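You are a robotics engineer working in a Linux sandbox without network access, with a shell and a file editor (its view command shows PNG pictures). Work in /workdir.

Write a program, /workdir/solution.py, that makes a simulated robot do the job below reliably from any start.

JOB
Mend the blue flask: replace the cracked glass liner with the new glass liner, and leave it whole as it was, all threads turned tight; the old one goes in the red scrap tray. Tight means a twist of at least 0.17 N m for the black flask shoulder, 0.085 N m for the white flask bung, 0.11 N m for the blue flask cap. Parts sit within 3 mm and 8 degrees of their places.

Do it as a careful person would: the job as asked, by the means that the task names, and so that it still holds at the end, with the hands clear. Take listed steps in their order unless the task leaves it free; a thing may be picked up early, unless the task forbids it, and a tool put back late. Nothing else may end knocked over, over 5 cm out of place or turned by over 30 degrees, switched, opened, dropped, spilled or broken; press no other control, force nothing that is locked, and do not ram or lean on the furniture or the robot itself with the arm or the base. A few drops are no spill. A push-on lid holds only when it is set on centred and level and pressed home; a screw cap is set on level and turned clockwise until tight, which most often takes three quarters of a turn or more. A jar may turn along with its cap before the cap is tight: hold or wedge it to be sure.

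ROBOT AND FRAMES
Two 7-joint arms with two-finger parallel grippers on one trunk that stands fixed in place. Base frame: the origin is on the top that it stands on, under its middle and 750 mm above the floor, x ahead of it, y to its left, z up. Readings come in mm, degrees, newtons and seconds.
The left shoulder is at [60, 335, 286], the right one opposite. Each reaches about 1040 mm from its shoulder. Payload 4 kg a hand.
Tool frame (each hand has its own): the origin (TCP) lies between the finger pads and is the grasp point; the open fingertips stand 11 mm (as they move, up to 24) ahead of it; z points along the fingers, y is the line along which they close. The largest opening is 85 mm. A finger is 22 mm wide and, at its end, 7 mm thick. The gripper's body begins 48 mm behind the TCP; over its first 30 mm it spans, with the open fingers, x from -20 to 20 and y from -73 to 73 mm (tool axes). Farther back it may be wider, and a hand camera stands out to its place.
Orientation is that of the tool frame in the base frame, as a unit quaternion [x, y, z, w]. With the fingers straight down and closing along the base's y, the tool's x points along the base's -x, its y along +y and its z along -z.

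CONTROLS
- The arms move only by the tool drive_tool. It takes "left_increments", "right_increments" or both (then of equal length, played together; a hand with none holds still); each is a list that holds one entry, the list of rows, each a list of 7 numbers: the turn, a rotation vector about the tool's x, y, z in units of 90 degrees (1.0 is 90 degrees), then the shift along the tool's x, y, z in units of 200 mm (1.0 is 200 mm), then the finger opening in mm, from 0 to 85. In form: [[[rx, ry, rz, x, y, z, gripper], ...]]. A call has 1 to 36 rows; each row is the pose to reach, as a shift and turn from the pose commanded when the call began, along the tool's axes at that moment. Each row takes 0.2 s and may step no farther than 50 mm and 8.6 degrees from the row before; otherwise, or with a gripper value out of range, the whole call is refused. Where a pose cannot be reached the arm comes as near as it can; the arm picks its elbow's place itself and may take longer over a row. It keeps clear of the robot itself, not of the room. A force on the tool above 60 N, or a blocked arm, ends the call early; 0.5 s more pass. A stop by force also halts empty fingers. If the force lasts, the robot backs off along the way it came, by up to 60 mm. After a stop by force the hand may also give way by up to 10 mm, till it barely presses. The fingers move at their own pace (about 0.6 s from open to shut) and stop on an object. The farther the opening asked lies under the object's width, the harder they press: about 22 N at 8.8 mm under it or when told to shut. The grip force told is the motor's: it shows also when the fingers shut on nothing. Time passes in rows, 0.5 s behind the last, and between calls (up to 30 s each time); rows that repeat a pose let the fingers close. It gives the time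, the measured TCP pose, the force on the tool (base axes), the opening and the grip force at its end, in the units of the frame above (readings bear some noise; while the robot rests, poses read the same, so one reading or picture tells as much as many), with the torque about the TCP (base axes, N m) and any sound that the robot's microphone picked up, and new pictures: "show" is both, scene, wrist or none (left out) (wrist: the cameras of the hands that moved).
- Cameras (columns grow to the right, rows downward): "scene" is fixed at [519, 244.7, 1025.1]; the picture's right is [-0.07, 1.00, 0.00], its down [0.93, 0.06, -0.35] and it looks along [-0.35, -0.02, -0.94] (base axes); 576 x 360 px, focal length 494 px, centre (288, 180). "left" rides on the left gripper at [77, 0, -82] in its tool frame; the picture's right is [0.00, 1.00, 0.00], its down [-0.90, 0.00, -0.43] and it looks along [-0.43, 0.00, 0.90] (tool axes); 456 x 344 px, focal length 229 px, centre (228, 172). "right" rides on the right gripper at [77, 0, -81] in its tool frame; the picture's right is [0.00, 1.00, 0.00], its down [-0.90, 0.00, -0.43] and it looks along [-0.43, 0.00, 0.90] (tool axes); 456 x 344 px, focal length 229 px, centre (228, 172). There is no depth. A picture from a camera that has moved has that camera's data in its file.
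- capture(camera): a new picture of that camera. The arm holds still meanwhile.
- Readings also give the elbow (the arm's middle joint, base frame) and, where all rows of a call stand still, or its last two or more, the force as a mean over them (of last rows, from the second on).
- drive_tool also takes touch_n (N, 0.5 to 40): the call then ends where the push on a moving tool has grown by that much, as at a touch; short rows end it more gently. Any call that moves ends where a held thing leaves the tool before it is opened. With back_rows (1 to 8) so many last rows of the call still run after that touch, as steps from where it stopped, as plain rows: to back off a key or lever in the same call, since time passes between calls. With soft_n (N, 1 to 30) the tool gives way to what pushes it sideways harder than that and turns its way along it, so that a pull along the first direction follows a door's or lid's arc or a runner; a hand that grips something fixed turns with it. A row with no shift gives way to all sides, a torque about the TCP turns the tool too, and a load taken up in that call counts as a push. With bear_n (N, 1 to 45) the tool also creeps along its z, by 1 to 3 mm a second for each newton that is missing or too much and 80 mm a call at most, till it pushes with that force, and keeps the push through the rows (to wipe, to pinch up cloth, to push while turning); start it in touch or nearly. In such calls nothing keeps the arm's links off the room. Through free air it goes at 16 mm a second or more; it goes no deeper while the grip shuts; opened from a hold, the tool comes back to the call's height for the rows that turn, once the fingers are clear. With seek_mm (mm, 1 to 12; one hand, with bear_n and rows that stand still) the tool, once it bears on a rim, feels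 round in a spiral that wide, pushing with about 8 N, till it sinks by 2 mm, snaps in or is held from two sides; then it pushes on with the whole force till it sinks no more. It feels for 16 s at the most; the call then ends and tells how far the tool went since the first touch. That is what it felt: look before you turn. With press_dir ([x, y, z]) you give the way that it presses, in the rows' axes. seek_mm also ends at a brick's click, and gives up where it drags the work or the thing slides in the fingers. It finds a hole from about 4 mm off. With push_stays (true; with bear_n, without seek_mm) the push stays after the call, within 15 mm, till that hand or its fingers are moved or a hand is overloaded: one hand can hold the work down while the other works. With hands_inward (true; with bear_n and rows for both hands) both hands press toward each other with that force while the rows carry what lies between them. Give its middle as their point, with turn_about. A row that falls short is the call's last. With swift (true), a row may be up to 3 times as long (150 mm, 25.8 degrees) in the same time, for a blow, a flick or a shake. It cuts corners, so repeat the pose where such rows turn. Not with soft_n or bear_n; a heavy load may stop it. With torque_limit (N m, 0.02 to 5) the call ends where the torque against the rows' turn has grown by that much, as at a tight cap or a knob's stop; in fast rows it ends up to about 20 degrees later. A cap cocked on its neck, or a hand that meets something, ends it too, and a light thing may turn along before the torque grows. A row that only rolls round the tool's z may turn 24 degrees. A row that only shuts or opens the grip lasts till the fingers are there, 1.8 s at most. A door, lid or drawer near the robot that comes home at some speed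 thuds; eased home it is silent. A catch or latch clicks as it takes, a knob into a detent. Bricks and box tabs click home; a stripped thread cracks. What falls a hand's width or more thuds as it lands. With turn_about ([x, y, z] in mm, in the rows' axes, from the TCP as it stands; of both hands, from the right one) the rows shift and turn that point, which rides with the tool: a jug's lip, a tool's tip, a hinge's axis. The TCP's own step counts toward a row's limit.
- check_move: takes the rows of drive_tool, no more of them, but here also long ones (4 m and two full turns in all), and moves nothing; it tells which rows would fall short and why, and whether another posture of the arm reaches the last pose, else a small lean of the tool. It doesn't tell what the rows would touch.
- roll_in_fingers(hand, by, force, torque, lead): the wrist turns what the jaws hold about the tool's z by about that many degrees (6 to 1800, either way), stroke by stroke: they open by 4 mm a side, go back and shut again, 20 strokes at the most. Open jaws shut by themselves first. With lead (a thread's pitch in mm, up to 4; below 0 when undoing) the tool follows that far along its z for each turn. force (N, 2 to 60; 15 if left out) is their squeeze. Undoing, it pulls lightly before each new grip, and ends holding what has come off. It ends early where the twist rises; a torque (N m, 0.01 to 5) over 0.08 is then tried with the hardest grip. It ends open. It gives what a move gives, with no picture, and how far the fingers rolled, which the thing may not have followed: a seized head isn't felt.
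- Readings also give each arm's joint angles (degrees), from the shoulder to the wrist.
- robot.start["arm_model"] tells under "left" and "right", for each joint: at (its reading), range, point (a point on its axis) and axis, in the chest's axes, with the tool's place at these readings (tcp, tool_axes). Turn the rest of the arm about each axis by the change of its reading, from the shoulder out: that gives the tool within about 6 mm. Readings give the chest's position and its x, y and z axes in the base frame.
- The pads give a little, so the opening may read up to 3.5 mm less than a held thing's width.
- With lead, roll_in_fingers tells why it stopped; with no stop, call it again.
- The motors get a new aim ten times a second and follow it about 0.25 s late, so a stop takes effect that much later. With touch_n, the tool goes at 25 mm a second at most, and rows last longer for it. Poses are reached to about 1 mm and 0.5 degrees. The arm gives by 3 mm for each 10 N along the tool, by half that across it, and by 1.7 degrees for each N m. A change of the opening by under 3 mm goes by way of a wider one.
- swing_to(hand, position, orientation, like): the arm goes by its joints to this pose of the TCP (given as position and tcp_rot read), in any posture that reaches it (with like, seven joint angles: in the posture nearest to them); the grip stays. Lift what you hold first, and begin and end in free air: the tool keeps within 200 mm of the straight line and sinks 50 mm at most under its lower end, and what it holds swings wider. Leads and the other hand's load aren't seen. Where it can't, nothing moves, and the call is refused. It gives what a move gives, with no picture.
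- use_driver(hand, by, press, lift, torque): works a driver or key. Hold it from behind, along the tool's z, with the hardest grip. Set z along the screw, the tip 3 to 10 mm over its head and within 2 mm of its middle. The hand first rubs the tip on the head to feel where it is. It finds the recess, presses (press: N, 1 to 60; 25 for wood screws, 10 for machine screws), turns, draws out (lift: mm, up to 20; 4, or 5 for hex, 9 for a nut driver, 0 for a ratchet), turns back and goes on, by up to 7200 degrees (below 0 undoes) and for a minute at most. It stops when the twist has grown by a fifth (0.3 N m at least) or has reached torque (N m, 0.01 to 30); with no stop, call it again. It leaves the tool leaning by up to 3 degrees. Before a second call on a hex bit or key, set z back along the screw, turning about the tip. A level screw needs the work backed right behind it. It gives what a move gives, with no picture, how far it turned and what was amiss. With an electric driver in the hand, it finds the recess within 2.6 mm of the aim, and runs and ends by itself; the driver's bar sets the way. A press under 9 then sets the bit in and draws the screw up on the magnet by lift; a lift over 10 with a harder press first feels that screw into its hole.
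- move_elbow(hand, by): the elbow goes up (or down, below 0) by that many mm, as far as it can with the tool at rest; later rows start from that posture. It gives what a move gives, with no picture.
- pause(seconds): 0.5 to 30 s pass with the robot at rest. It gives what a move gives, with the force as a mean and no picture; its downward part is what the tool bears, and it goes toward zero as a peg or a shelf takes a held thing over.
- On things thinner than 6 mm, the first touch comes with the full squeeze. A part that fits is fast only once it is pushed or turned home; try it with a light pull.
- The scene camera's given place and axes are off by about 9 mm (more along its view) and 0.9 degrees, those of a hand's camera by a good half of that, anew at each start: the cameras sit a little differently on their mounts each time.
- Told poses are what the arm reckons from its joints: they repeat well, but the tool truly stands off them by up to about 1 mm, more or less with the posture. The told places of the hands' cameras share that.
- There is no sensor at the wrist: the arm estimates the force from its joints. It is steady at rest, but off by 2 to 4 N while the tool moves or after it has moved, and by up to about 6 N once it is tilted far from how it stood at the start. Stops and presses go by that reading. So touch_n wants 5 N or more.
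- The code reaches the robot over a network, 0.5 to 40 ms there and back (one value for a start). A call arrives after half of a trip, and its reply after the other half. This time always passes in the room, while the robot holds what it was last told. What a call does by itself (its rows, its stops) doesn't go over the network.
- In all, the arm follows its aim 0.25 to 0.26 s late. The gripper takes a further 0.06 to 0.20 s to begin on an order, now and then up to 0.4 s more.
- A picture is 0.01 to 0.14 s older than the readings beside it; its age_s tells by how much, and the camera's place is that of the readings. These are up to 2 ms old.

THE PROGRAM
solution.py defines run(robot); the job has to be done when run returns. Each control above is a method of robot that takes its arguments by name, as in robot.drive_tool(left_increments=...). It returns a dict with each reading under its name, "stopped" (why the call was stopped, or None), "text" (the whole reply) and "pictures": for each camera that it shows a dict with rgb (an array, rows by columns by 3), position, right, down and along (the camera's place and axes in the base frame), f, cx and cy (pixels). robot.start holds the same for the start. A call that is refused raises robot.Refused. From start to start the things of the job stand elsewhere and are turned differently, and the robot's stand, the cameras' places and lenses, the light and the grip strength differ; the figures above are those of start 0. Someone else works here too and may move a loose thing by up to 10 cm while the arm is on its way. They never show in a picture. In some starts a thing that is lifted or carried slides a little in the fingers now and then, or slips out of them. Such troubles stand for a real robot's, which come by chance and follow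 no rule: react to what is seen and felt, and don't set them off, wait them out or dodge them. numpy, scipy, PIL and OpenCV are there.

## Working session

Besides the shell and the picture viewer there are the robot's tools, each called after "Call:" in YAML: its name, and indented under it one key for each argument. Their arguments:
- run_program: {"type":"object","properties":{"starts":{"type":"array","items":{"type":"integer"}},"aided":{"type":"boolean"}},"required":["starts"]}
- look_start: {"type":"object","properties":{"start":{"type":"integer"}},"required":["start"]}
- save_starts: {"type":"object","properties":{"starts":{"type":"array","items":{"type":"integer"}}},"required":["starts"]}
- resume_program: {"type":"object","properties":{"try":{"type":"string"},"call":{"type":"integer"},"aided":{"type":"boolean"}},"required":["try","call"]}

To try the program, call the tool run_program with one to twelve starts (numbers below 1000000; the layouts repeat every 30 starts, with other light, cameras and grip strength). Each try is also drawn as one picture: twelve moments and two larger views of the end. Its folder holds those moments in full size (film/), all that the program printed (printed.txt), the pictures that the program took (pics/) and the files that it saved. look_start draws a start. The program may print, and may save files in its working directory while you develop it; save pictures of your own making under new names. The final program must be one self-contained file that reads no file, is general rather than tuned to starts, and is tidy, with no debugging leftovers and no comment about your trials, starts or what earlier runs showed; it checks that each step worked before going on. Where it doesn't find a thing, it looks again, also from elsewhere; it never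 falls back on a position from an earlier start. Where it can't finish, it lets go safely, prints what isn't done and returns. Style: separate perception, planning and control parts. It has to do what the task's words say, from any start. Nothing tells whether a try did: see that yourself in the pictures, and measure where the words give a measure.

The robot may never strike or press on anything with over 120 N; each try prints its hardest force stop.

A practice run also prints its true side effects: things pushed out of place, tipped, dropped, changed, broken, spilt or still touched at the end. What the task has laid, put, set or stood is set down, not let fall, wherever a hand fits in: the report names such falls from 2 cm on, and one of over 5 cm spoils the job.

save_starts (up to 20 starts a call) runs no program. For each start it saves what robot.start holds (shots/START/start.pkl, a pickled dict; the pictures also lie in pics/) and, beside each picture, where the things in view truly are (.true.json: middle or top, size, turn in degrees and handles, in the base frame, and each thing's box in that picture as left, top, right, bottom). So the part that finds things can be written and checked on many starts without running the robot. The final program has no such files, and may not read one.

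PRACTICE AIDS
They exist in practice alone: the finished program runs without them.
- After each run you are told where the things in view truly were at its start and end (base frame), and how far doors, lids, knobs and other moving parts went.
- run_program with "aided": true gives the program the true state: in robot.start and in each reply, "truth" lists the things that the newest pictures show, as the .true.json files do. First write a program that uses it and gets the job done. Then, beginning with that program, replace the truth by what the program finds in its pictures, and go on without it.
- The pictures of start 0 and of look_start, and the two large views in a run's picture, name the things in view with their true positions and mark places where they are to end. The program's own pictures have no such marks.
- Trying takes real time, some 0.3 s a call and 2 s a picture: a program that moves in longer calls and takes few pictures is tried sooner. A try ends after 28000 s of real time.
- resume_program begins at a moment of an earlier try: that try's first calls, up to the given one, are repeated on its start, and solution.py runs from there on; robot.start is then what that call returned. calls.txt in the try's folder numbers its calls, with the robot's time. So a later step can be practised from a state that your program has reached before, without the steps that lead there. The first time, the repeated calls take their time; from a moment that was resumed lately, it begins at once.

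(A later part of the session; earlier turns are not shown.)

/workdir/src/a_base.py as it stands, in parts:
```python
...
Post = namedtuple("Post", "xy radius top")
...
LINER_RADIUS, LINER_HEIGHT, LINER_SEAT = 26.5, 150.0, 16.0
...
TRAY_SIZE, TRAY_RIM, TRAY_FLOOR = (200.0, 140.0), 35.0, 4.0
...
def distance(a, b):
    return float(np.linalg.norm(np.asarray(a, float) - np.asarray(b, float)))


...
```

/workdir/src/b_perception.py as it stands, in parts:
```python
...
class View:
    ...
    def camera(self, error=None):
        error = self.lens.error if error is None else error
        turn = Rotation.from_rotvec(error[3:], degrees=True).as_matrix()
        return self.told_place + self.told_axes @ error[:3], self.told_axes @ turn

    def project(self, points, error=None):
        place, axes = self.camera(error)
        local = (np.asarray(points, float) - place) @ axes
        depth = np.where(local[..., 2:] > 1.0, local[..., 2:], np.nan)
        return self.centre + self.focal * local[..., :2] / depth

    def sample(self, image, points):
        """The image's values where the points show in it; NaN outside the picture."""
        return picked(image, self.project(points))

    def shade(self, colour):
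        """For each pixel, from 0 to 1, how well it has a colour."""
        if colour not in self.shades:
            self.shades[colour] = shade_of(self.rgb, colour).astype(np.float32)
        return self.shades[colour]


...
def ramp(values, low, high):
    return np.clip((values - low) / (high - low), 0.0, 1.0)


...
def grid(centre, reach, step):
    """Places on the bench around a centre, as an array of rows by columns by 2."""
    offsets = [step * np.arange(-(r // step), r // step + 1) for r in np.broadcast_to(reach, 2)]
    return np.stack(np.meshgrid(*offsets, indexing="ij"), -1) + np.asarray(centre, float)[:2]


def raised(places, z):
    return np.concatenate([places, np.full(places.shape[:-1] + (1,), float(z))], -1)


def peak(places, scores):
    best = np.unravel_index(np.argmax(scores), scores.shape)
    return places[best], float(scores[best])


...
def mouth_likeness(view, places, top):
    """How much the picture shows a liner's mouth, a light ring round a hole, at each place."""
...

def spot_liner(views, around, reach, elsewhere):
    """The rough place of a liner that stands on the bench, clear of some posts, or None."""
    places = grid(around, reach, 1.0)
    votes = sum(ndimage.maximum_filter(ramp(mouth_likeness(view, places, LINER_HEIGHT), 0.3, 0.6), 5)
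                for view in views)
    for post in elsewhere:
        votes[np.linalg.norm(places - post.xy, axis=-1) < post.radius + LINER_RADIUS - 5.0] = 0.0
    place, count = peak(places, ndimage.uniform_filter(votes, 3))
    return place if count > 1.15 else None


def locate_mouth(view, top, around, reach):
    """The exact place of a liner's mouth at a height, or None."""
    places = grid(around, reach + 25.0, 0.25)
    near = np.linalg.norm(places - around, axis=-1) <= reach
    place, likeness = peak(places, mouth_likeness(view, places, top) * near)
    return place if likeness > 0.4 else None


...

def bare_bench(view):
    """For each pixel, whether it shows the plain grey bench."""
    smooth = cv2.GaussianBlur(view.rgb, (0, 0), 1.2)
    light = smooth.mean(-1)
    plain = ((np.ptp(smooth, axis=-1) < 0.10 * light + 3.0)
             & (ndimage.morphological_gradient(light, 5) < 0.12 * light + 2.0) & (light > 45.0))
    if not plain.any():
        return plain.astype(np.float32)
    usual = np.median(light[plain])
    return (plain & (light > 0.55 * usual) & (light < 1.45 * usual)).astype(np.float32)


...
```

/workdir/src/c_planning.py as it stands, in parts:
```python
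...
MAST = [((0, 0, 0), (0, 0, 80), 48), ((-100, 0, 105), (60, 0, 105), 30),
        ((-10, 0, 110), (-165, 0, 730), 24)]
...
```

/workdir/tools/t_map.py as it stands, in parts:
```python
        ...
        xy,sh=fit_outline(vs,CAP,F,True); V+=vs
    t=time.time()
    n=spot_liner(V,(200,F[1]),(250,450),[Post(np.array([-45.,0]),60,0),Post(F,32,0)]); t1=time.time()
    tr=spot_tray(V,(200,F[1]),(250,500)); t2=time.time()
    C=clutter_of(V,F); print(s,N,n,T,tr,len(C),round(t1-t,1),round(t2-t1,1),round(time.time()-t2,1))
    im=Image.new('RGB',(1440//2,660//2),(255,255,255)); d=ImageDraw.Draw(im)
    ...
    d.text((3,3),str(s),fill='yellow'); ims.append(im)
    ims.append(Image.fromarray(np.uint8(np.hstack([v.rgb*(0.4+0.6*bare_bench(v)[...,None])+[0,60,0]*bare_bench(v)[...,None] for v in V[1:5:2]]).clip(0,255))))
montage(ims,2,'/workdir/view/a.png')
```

View /workdir/view/a.png

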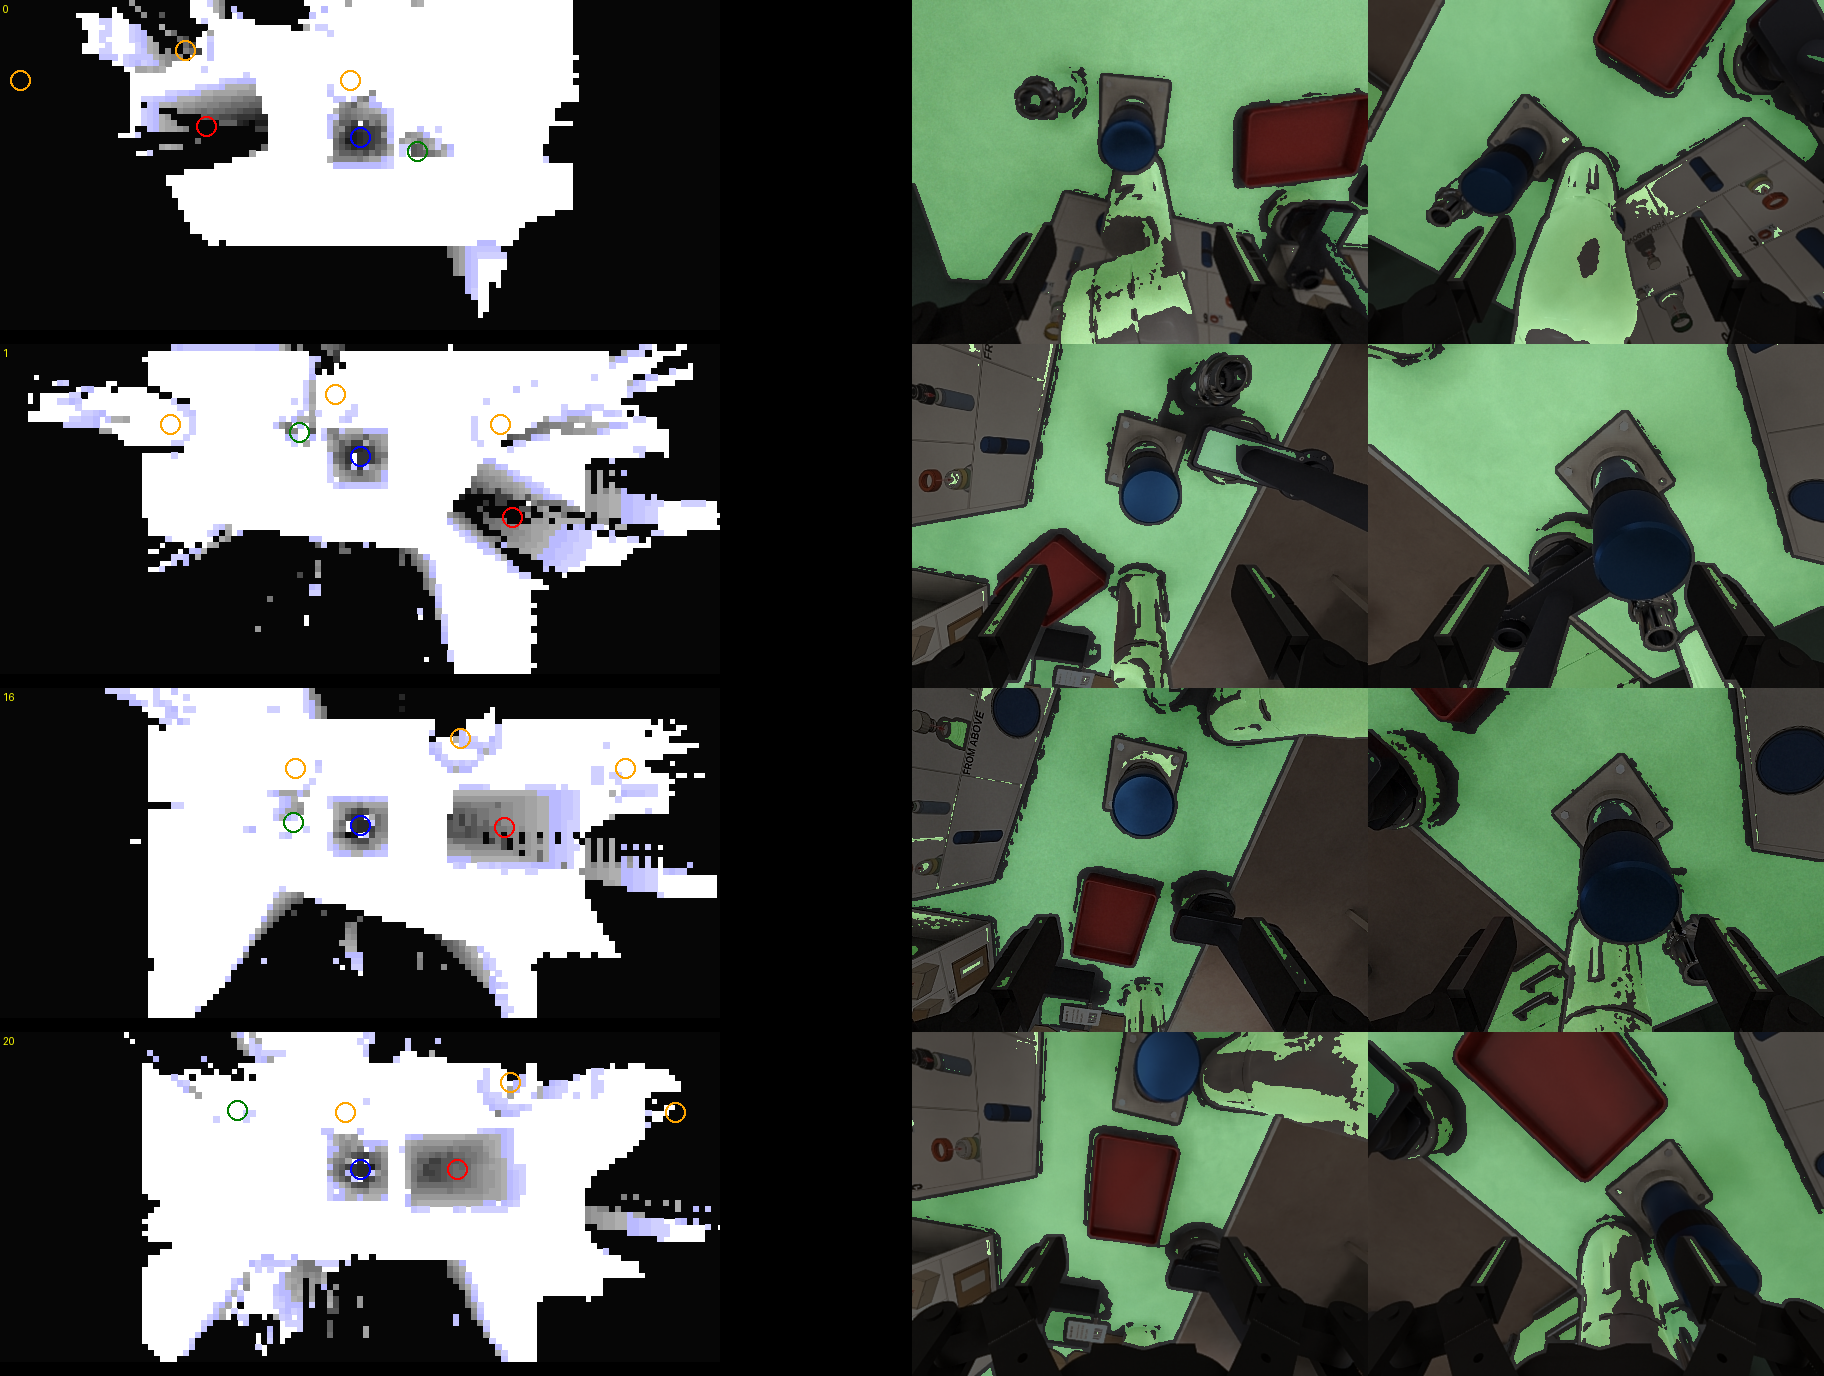

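```bash
cd /workdir && python3 - <<'E'
s=open('src/b_perception.py').read()
a=s.index('def spot_liner'); b=s.index('def locate_mouth')
s=s[:a]+'''def spot_liner(views, around, reach, elsewhere, clutter):
    """The rough place of a liner that stands on the open bench, clear of some posts, or None."""
    places = grid(around, reach, 1.0)
    votes = ndimage.uniform_filter(sum(
        ndimage.maximum_filter(ramp(mouth_likeness(view, places, LINER_HEIGHT), 0.3, 0.6), 5)
        for view in views), 3)
    for post in elsewhere:
        votes[np.linalg.norm(places - post.xy, axis=-1) < post.radius + LINER_RADIUS - 5.0] = 0.0
    for _ in range(8):
        place, count = peak(places, votes)
        if count < 1.3:
            break
        near = clutter[np.linalg.norm(clutter[:, :2] - place, axis=1) < 60.0]
        if np.sum((2.0 * near[:, 2]) ** 2 * (near[:, 3] > 60.0)) < 0.5 * math.pi * 60.0 ** 2:
            return place
        votes[np.linalg.norm(places - place, axis=-1) < 20.0] = 0.0
    return None


'''+s[b:]
a=s.index('def bare_bench')
s=s[:a]+'''def robot_mask(view, capsules):
    """The pixels that the camera's own fingers or other parts of the robot may cover."""
    mask = np.zeros(view.rgb.shape[:2], np.uint8)
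    mask[int(0.62 * len(mask)):] = 1
    place, axes = view.camera()
    for begin, end, radius in capsules:
        for point in np.linspace(begin, end, 20):
            depth = (point - place) @ axes[:, 2]
            if depth > 30.0:
                size = 1.15 * radius * view.focal * distance(point, place) ** 0.5 / depth ** 1.5
                cv2.circle(mask, view.project(point).astype(int).tolist(), int(size), 1, -1)
    return mask > 0


def bare_bench(view, capsules):
    """For each pixel, whether it shows the plain grey bench."""
    smooth = cv2.GaussianBlur(view.rgb, (0, 0), 1.2)
    light = smooth.mean(-1)
    plain = ((np.ptp(smooth, axis=-1) < 0.10 * light + 3.0) & (light > 45.0)
             & (ndimage.morphological_gradient(light, 5) < 0.12 * light + 2.0)
             & ~robot_mask(view, capsules))
    usual = np.median(light[plain]) if plain.any() else 0.0
    return (plain & (light > 0.55 * usual) & (light < 1.45 * usual)).astype(np.float32)


def clutter_of(views, capsules):
    """What stands on the bench or was not seen, as rows of x, y, radius and height.

    A point is empty where the bench or the tray shows through it in two pictures.
    """
    step, levels = 12.0, np.arange(0.0, 300.0, 12.0)
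    places = grid((230.0, 0.0), (330.0, 1050.0), step)
    clear = np.zeros(levels.shape + places.shape[:2])
    for view in views:
        bench = bare_bench(view, capsules)
        low = np.maximum(bench, view.shade("red"))
        clear += [view.sample(low if z > TRAY_RIM else bench, raised(places, z)) > 0.5 for z in levels]
    clear[-1] = 2
    heights = levels[np.argmax(clear >= 2, 0)]
    return np.column_stack([places[heights > 0], np.full(np.sum(heights > 0), step / 2),
                            heights[heights > 0]])
'''
open('src/b_perception.py','w').write(s)
s=open('tools/t_map.py').read()
s=s.replace("    t=time.time()\n    n=","    caps=MAST+[((60,y,0),(60,y,300),50) for y in (330,-330)]; C=clutter_of(V,caps)\n    t=time.time()\n    n=").replace("Post(F,32,0)])","Post(F,32,0)],C)").replace("C=clutter_of(V,F); ","").replace("bare_bench(v)","bare_bench(v,caps)")
open('tools/t_map.py','w').write(s)
E
python3 tools/t_map.py '/workdir/runs/030_*'
```

```text
0 [202. 464.] [202. 462.] [153.  47.] [153.25316456  43.92405063] 8089 1.4 0.1 0.0
1 [ 76. -71.] [ 78. -72.] [250. 355.] [247.625   354.40625] 8255 2.6 0.1 0.0
16 [ 169. -334.] [ 171. -333.] None [178.4         88.55714286] 8235 2.9 0.1 0.0
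20 [  56. -545.] None [ 174. -104.] [ 175.08 -104.52] 8162 2.5 0.1 0.0
```

View /workdir/view/a.png

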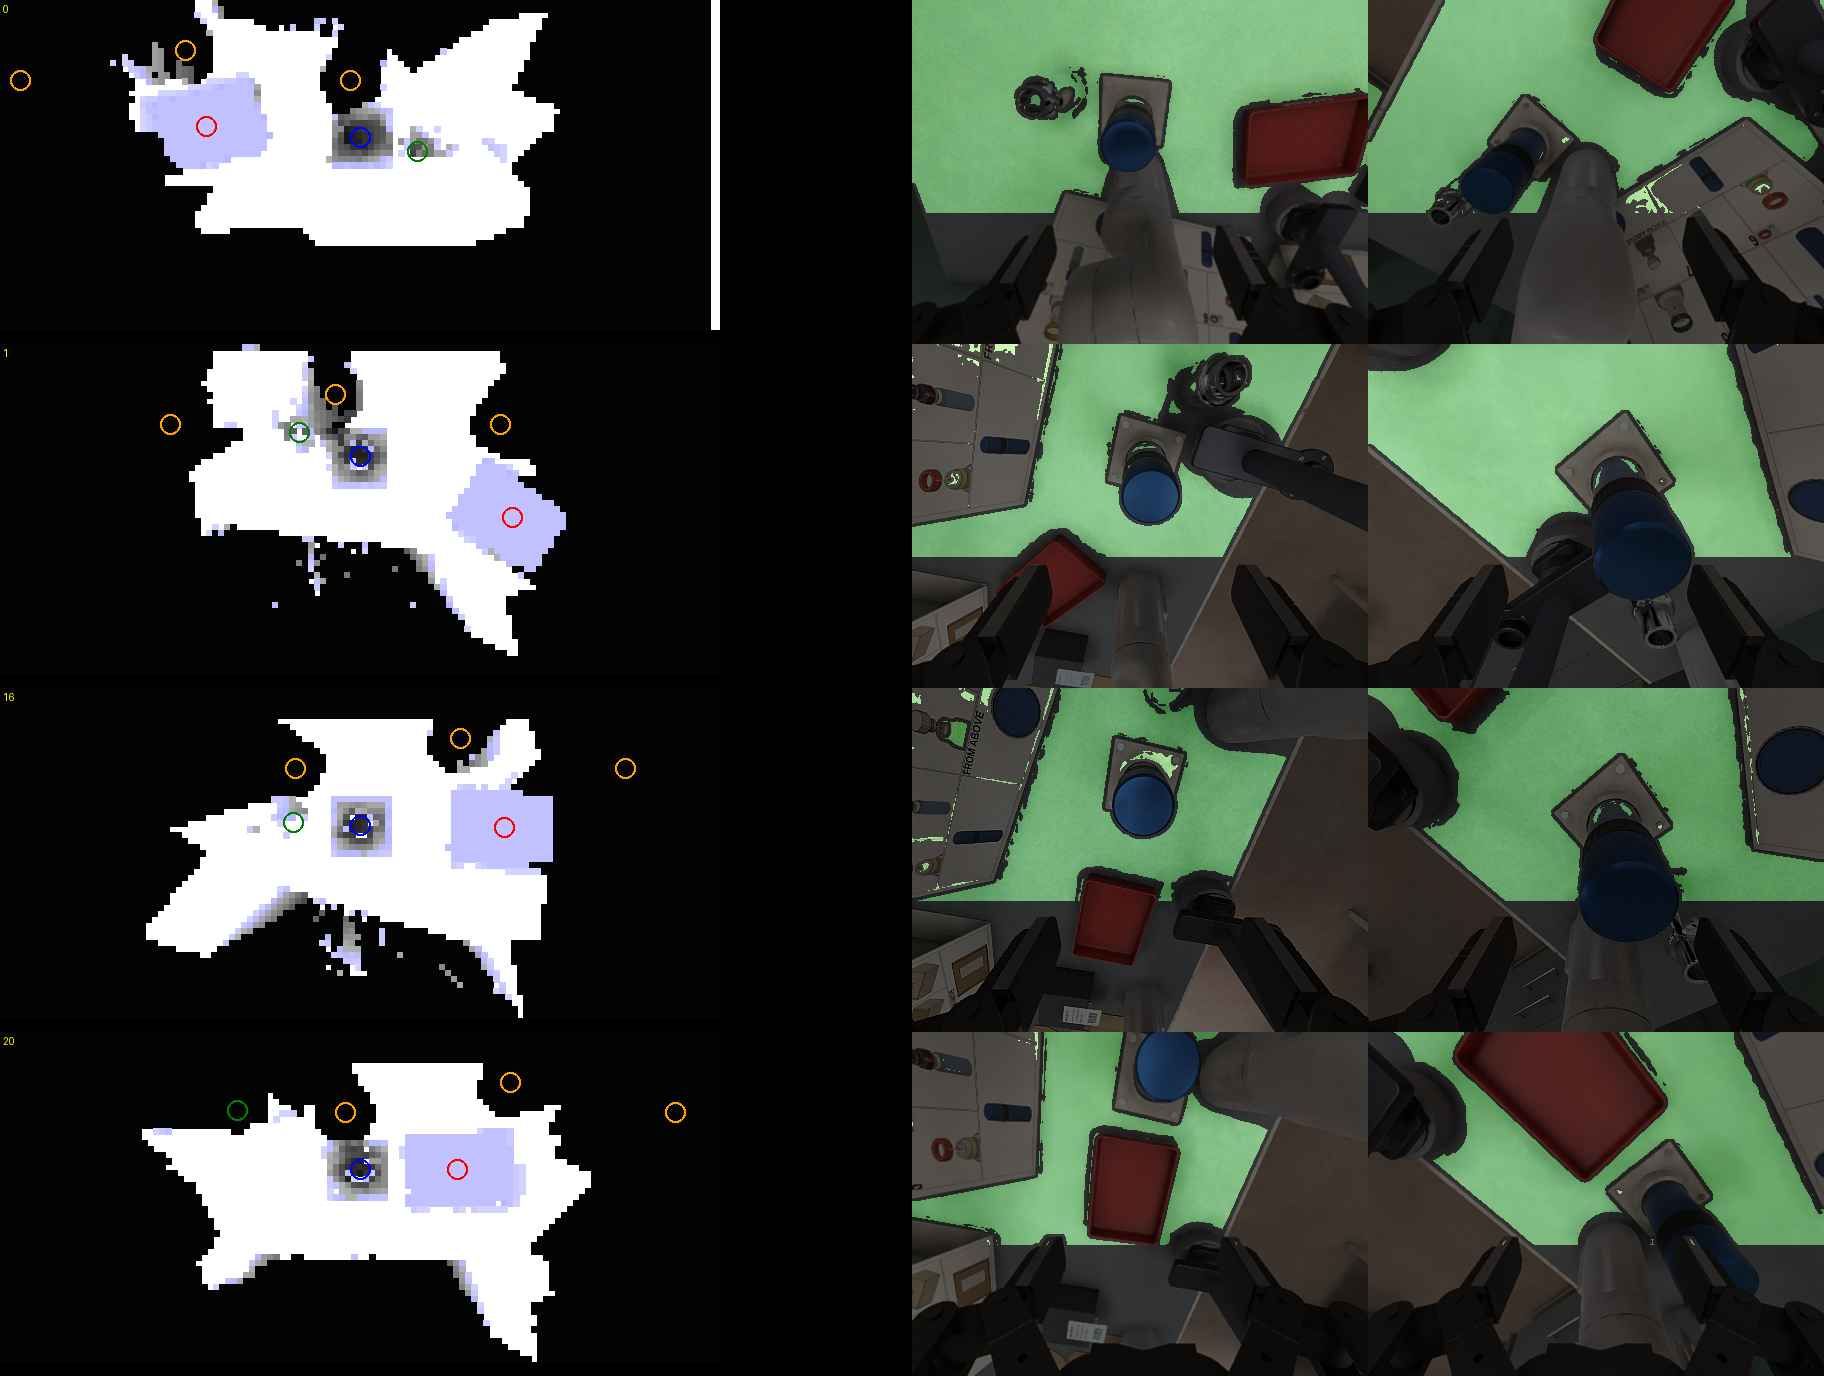

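```bash
cd /workdir && grep -E "turn|bear|touch" runs/016_start22/printed.txt | cut -c1-260 | head -30; echo; grep -E "turn|bear|touch" runs/029_start22/printed.txt | cut -c1-260 | head -30; cat tools/e2.py | head -30; sed -n 1,200p runs/016_start22/solution.py | sed -n '/^def run/,$p'
```

```text
[10.0] bear 40 right p=[175.9, -98.6, 164.8] yaw=-90.2 F=[-3.8, -5.6, 41.2] T=[0.08, 0.1, 0.27] w=60.0 g=23.6 q7=33.4 
[11.5] turn -15 {'bear_n': 40} right p=[176.3, -98.4, 164.9] yaw=-75.4 F=[-3.2, -5.2, 41.6] T=[-0.26, 0.43, -0.09] w=60.0 g=23.8 q7=47.6 
[13.0] turn -15 {'bear_n': 40} right p=[175.9, -98.3, 165.0] yaw=-60.3 F=[-3.1, -4.7, 37.4] T=[-0.33, 0.02, 0.01] w=60.0 g=24.1 q7=62.0 
[14.6] turn -15 {'bear_n': 40} right p=[176.1, -98.5, 165.1] yaw=-45.1 F=[-4.3, -4.5, 40.3] T=[-0.27, 0.05, 0.26] w=60.0 g=24.1 q7=76.9 
[16.2] turn -15 {'bear_n': 40} right p=[175.8, -98.5, 165.3] yaw=-30.3 F=[-2.1, -4.6, 40.1] T=[-0.46, 0.29, 0.01] w=60.0 g=23.5 q7=91.1 
[21.1] turn 79.98217264668263 {} right p=[173.9, -102.0, 154.7] yaw=-110.2 F=[0.4, -0.4, -0.5] T=[0.01, 0.08, 0.12] w=78.0 g=0.2 q7=31.6 
[27.1] turn -120 {'bear_n': 7} right p=[175.3, -99.3, 159.3] yaw=10.1 F=[-1.3, -1.7, 9.1] T=[-0.04, -0.24, 0.0] w=65.5 g=22.6 q7=135.9 
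[30.7] turn 120.0983429837193 {} right p=[175.1, -99.5, 156.9] yaw=-110.2 F=[-0.7, 1.0, -1.3] T=[-0.16, -0.07, -0.01] w=78.9 g=0.0 q7=56.3 
[36.5] turn -120 {'bear_n': 7} right p=[175.6, -99.5, 161.5] yaw=10.2 F=[-1.7, 0.5, 5.7] T=[-0.16, -0.16, -0.03] w=63.7 g=22.4 q7=140.2 
[39.8] turn 120.21259622423109 {} right p=[175.0, -99.9, 159.1] yaw=-110.1 F=[-0.3, -0.4, -0.8] T=[-0.02, 0.06, 0.19] w=78.9 g=0.1 q7=59.4 
[45.6] turn -120 {'bear_n': 7} right p=[175.7, -99.1, 162.5] yaw=10.1 F=[-0.1, -1.0, 6.5] T=[0.14, -0.01, 0.24] w=63.7 g=22.7 q7=141.1 
[49.0] turn 120.0982927411493 {} right p=[174.8, -100.0, 160.4] yaw=-110.0 F=[-1.0, -0.4, -0.8] T=[0.06, -0.17, 0.23] w=78.0 g=0.0 q7=58.5 
[54.7] turn -120 {'bear_n': 7} right p=[176.0, -99.1, 162.9] yaw=9.8 F=[0.0, -1.3, 8.7] T=[0.06, -0.1, 0.19] w=64.9 g=22.2 q7=140.5 
[58.1] turn 119.75564870064966 {} right p=[175.1, -100.5, 160.6] yaw=-110.0 F=[0.1, -0.9, -1.2] T=[0.14, 0.09, 0.23] w=78.4 g=0.2 q7=62.2 
[63.8] turn -120 {'bear_n': 7} right p=[175.7, -99.6, 162.6] yaw=9.9 F=[-1.0, -0.3, 5.3] T=[0.05, -0.31, 0.23] w=64.9 g=21.9 q7=141.6 

[194.0] touch right p=[175.0, -100.4, 173.2] yaw=-10.2 F=[-1.1, -1.0, 2.3] T=[-0.04, -0.23, 0.18] w=59.6 g=23.6 q7=110.4  STOP=stopped in row 9 (right hand): the force on the tool changed by as much as was asked; the 
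[198.4] turn 150 {'bear_n': 8, 'torque_limit': 0.28} right p=[175.5, -98.7, 171.8] yaw=-159.9 F=[0.5, -0.2, 7.0] T=[-0.25, 0.0, 0.05] w=59.6 g=23.5 q7=-38.8 
[202.6] turn -149.8510190281292 {} right p=[175.5, -100.1, 169.3] yaw=-9.8 F=[0.9, -0.1, 0.3] T=[-0.15, 0.11, 0.1] w=75.9 g=0.1 q7=85.5 
[210.1] turn 150 {'bear_n': 8, 'torque_limit': 0.28} right p=[175.5, -99.0, 170.8] yaw=-160.0 F=[0.6, -1.4, 8.1] T=[-0.09, 0.07, 0.21] w=59.1 g=24.1 q7=-50.3 
[213.9] turn -149.96385698563626 {} right p=[174.4, -99.5, 168.1] yaw=-10.2 F=[0.1, -0.1, -0.2] T=[-0.14, 0.18, 0.14] w=75.9 g=0.1 q7=50.9 
[217.3] bear 40 right p=[174.8, -98.6, 167.1] yaw=-10.0 F=[-1.8, -5.5, 35.6] T=[-0.2, -0.14, 0.25] w=60.0 g=24.2 q7=50.8 
[221.7] turn 150 {'bear_n': 40, 'torque_limit': 0.28} right p=[174.9, -97.6, 165.9] yaw=-160.2 F=[-1.7, -7.1, 39.6] T=[-0.04, -0.08, 0.03] w=60.0 g=23.7 q7=-57.6 
[226.0] turn -150.18791338262434 {} right p=[175.5, -99.3, 153.1] yaw=-9.6 F=[-0.2, 1.5, 0.2] T=[-0.21, -0.05, -0.08] w=75.9 g=0.4 q7=47.2 
[229.4] bear 40 right p=[174.3, -98.5, 166.4] yaw=-10.3 F=[-0.3, -2.2, 34.4] T=[-0.33, -0.13, 0.2] w=59.1 g=23.6 q7=48.0 
[233.0] turn 150 {'bear_n': 40, 'torque_limit': 0.28} right p=[175.7, -97.5, 165.9] yaw=-114.7 F=[-0.9, -2.1, 4.8] T=[0.0, -0.05, 0.14] w=59.1 g=23.1 q7=-21.0  STOP=stopped in row 8 (right hand): the torque grew by the amount asked; the commanded pose is 
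[236.4] turn -104.74988081153471 {} right p=[175.5, -97.3, 165.1] yaw=-9.3 F=[-0.5, 0.1, 0.4] T=[-0.09, 0.1, -0.02] w=76.4 g=0.0 q7=50.0 
[239.8] bear 40 right p=[174.7, -98.1, 164.3] yaw=-10.6 F=[-0.9, -4.0, 32.3] T=[-0.2, -0.22, 0.38] w=59.6 g=23.8 q7=48.9 
[240.7] turn 150 {'bear_n': 40, 'torque_limit': 0.28} right p=[173.7, -98.1, 164.4] yaw=-15.6 F=[0.3, -0.9, 2.3] T=[-0.01, -0.02, 0.16] w=59.6 g=23.4 q7=45.7  STOP=stopped in row 2 (right hand): the torque grew by the amount asked; the commanded pose is 
[242.7] turn -5.628187407913467 {} right p=[173.6, -98.3, 164.5] yaw=-9.8 F=[-0.7, 0.2, -0.4] T=[-0.23, -0.18, 0.1] w=76.4 g=0.0 q7=49.8 
[246.1] bear 40 right p=[174.3, -98.9, 165.2] yaw=-10.3 F=[-0.6, -5.0, 37.0] T=[-0.53, 0.13, 0.27] w=58.9 g=23.3 q7=50.1 
def run(robot):
    a = Arm(robot, 'right')
    a.move([300,-215,330], down(0,0))
    a.move([175,-100,260], down(-60,0))
    a.move([175,-100,185], down(-60,0), step=25)
    a.move([175,-100,185], down(-60,0), step=25)
    for g in (85, 76, 70):
        a.setgrip(g)
        a.move([175,-100,140], down(-60,0), step=3, touch_n=6)
        a.move([175,-100,185], down(-60,0), step=25)
    a.move([175,-100,176], down(-60,0), step=25)
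    a.setgrip(0)
    a.pause(); a.pause(); a.pause(3)
    for k in range(3):
        a.turn(-10, step=3); a.pause()
    for k in range(3):
        a.turn(10, step=3); a.pause()
    a.snap()
def run(robot):
    a = Arm(robot, 'right')
    F = np.array([175,-100,0.])
    a.move([300,-215,330], down(0,0))
    a.move(F+[0,0,260], down(-90))
    r = robot.check_move(right_increments=[[[0,0,-2.0,0,0,0.3,80.0],[0,0,-2.2,0,0,0.3,80.0]]]); print({k:v for k,v in r.items() if k!='truth'})
    r = robot.check_move(right_increments=[[[0,0,0,0.3,0,0.0,80.0],[0,0,0,0.6,0,0.0,80.0],[0,0,0,1.0,0,0.0,80.0]]]); print({k:v for k,v in r.items() if k!='truth'})
    r = robot.check_move(right_increments=[[[0,0,0.5,0.0,0,0.2,80.0]]]); print({k:v for k,v in r.items() if k!='truth'})
    a.move(F+[0,0,169], down(-90), step=25); a.move(F+[0,0,169], down(-90))
    a.setgrip(0)
    a.bear(40, rows=6); peek(a,'cap','shoulder','case')
    for k in range(4):
        a.turn(-15, step=3, bear_n=40); peek(a,'cap','shoulder','case')
    a.move(F+[0,0,169], step=2); a.setgrip(78)
    for k in range(5):
        z = 159+k
        spin(a, F+[0,0,z], -110)
        a.setgrip(0)
        a.turn(-120, step=10, bear_n=7); peek(a,'cap','shoulder','case')
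        if k < 4: a.setgrip(78)
    a.move(F+[0,0,175], step=2); peek(a,'cap','shoulder','case')
    a.move(F+[0,0,240], step=10); a.snap()
```

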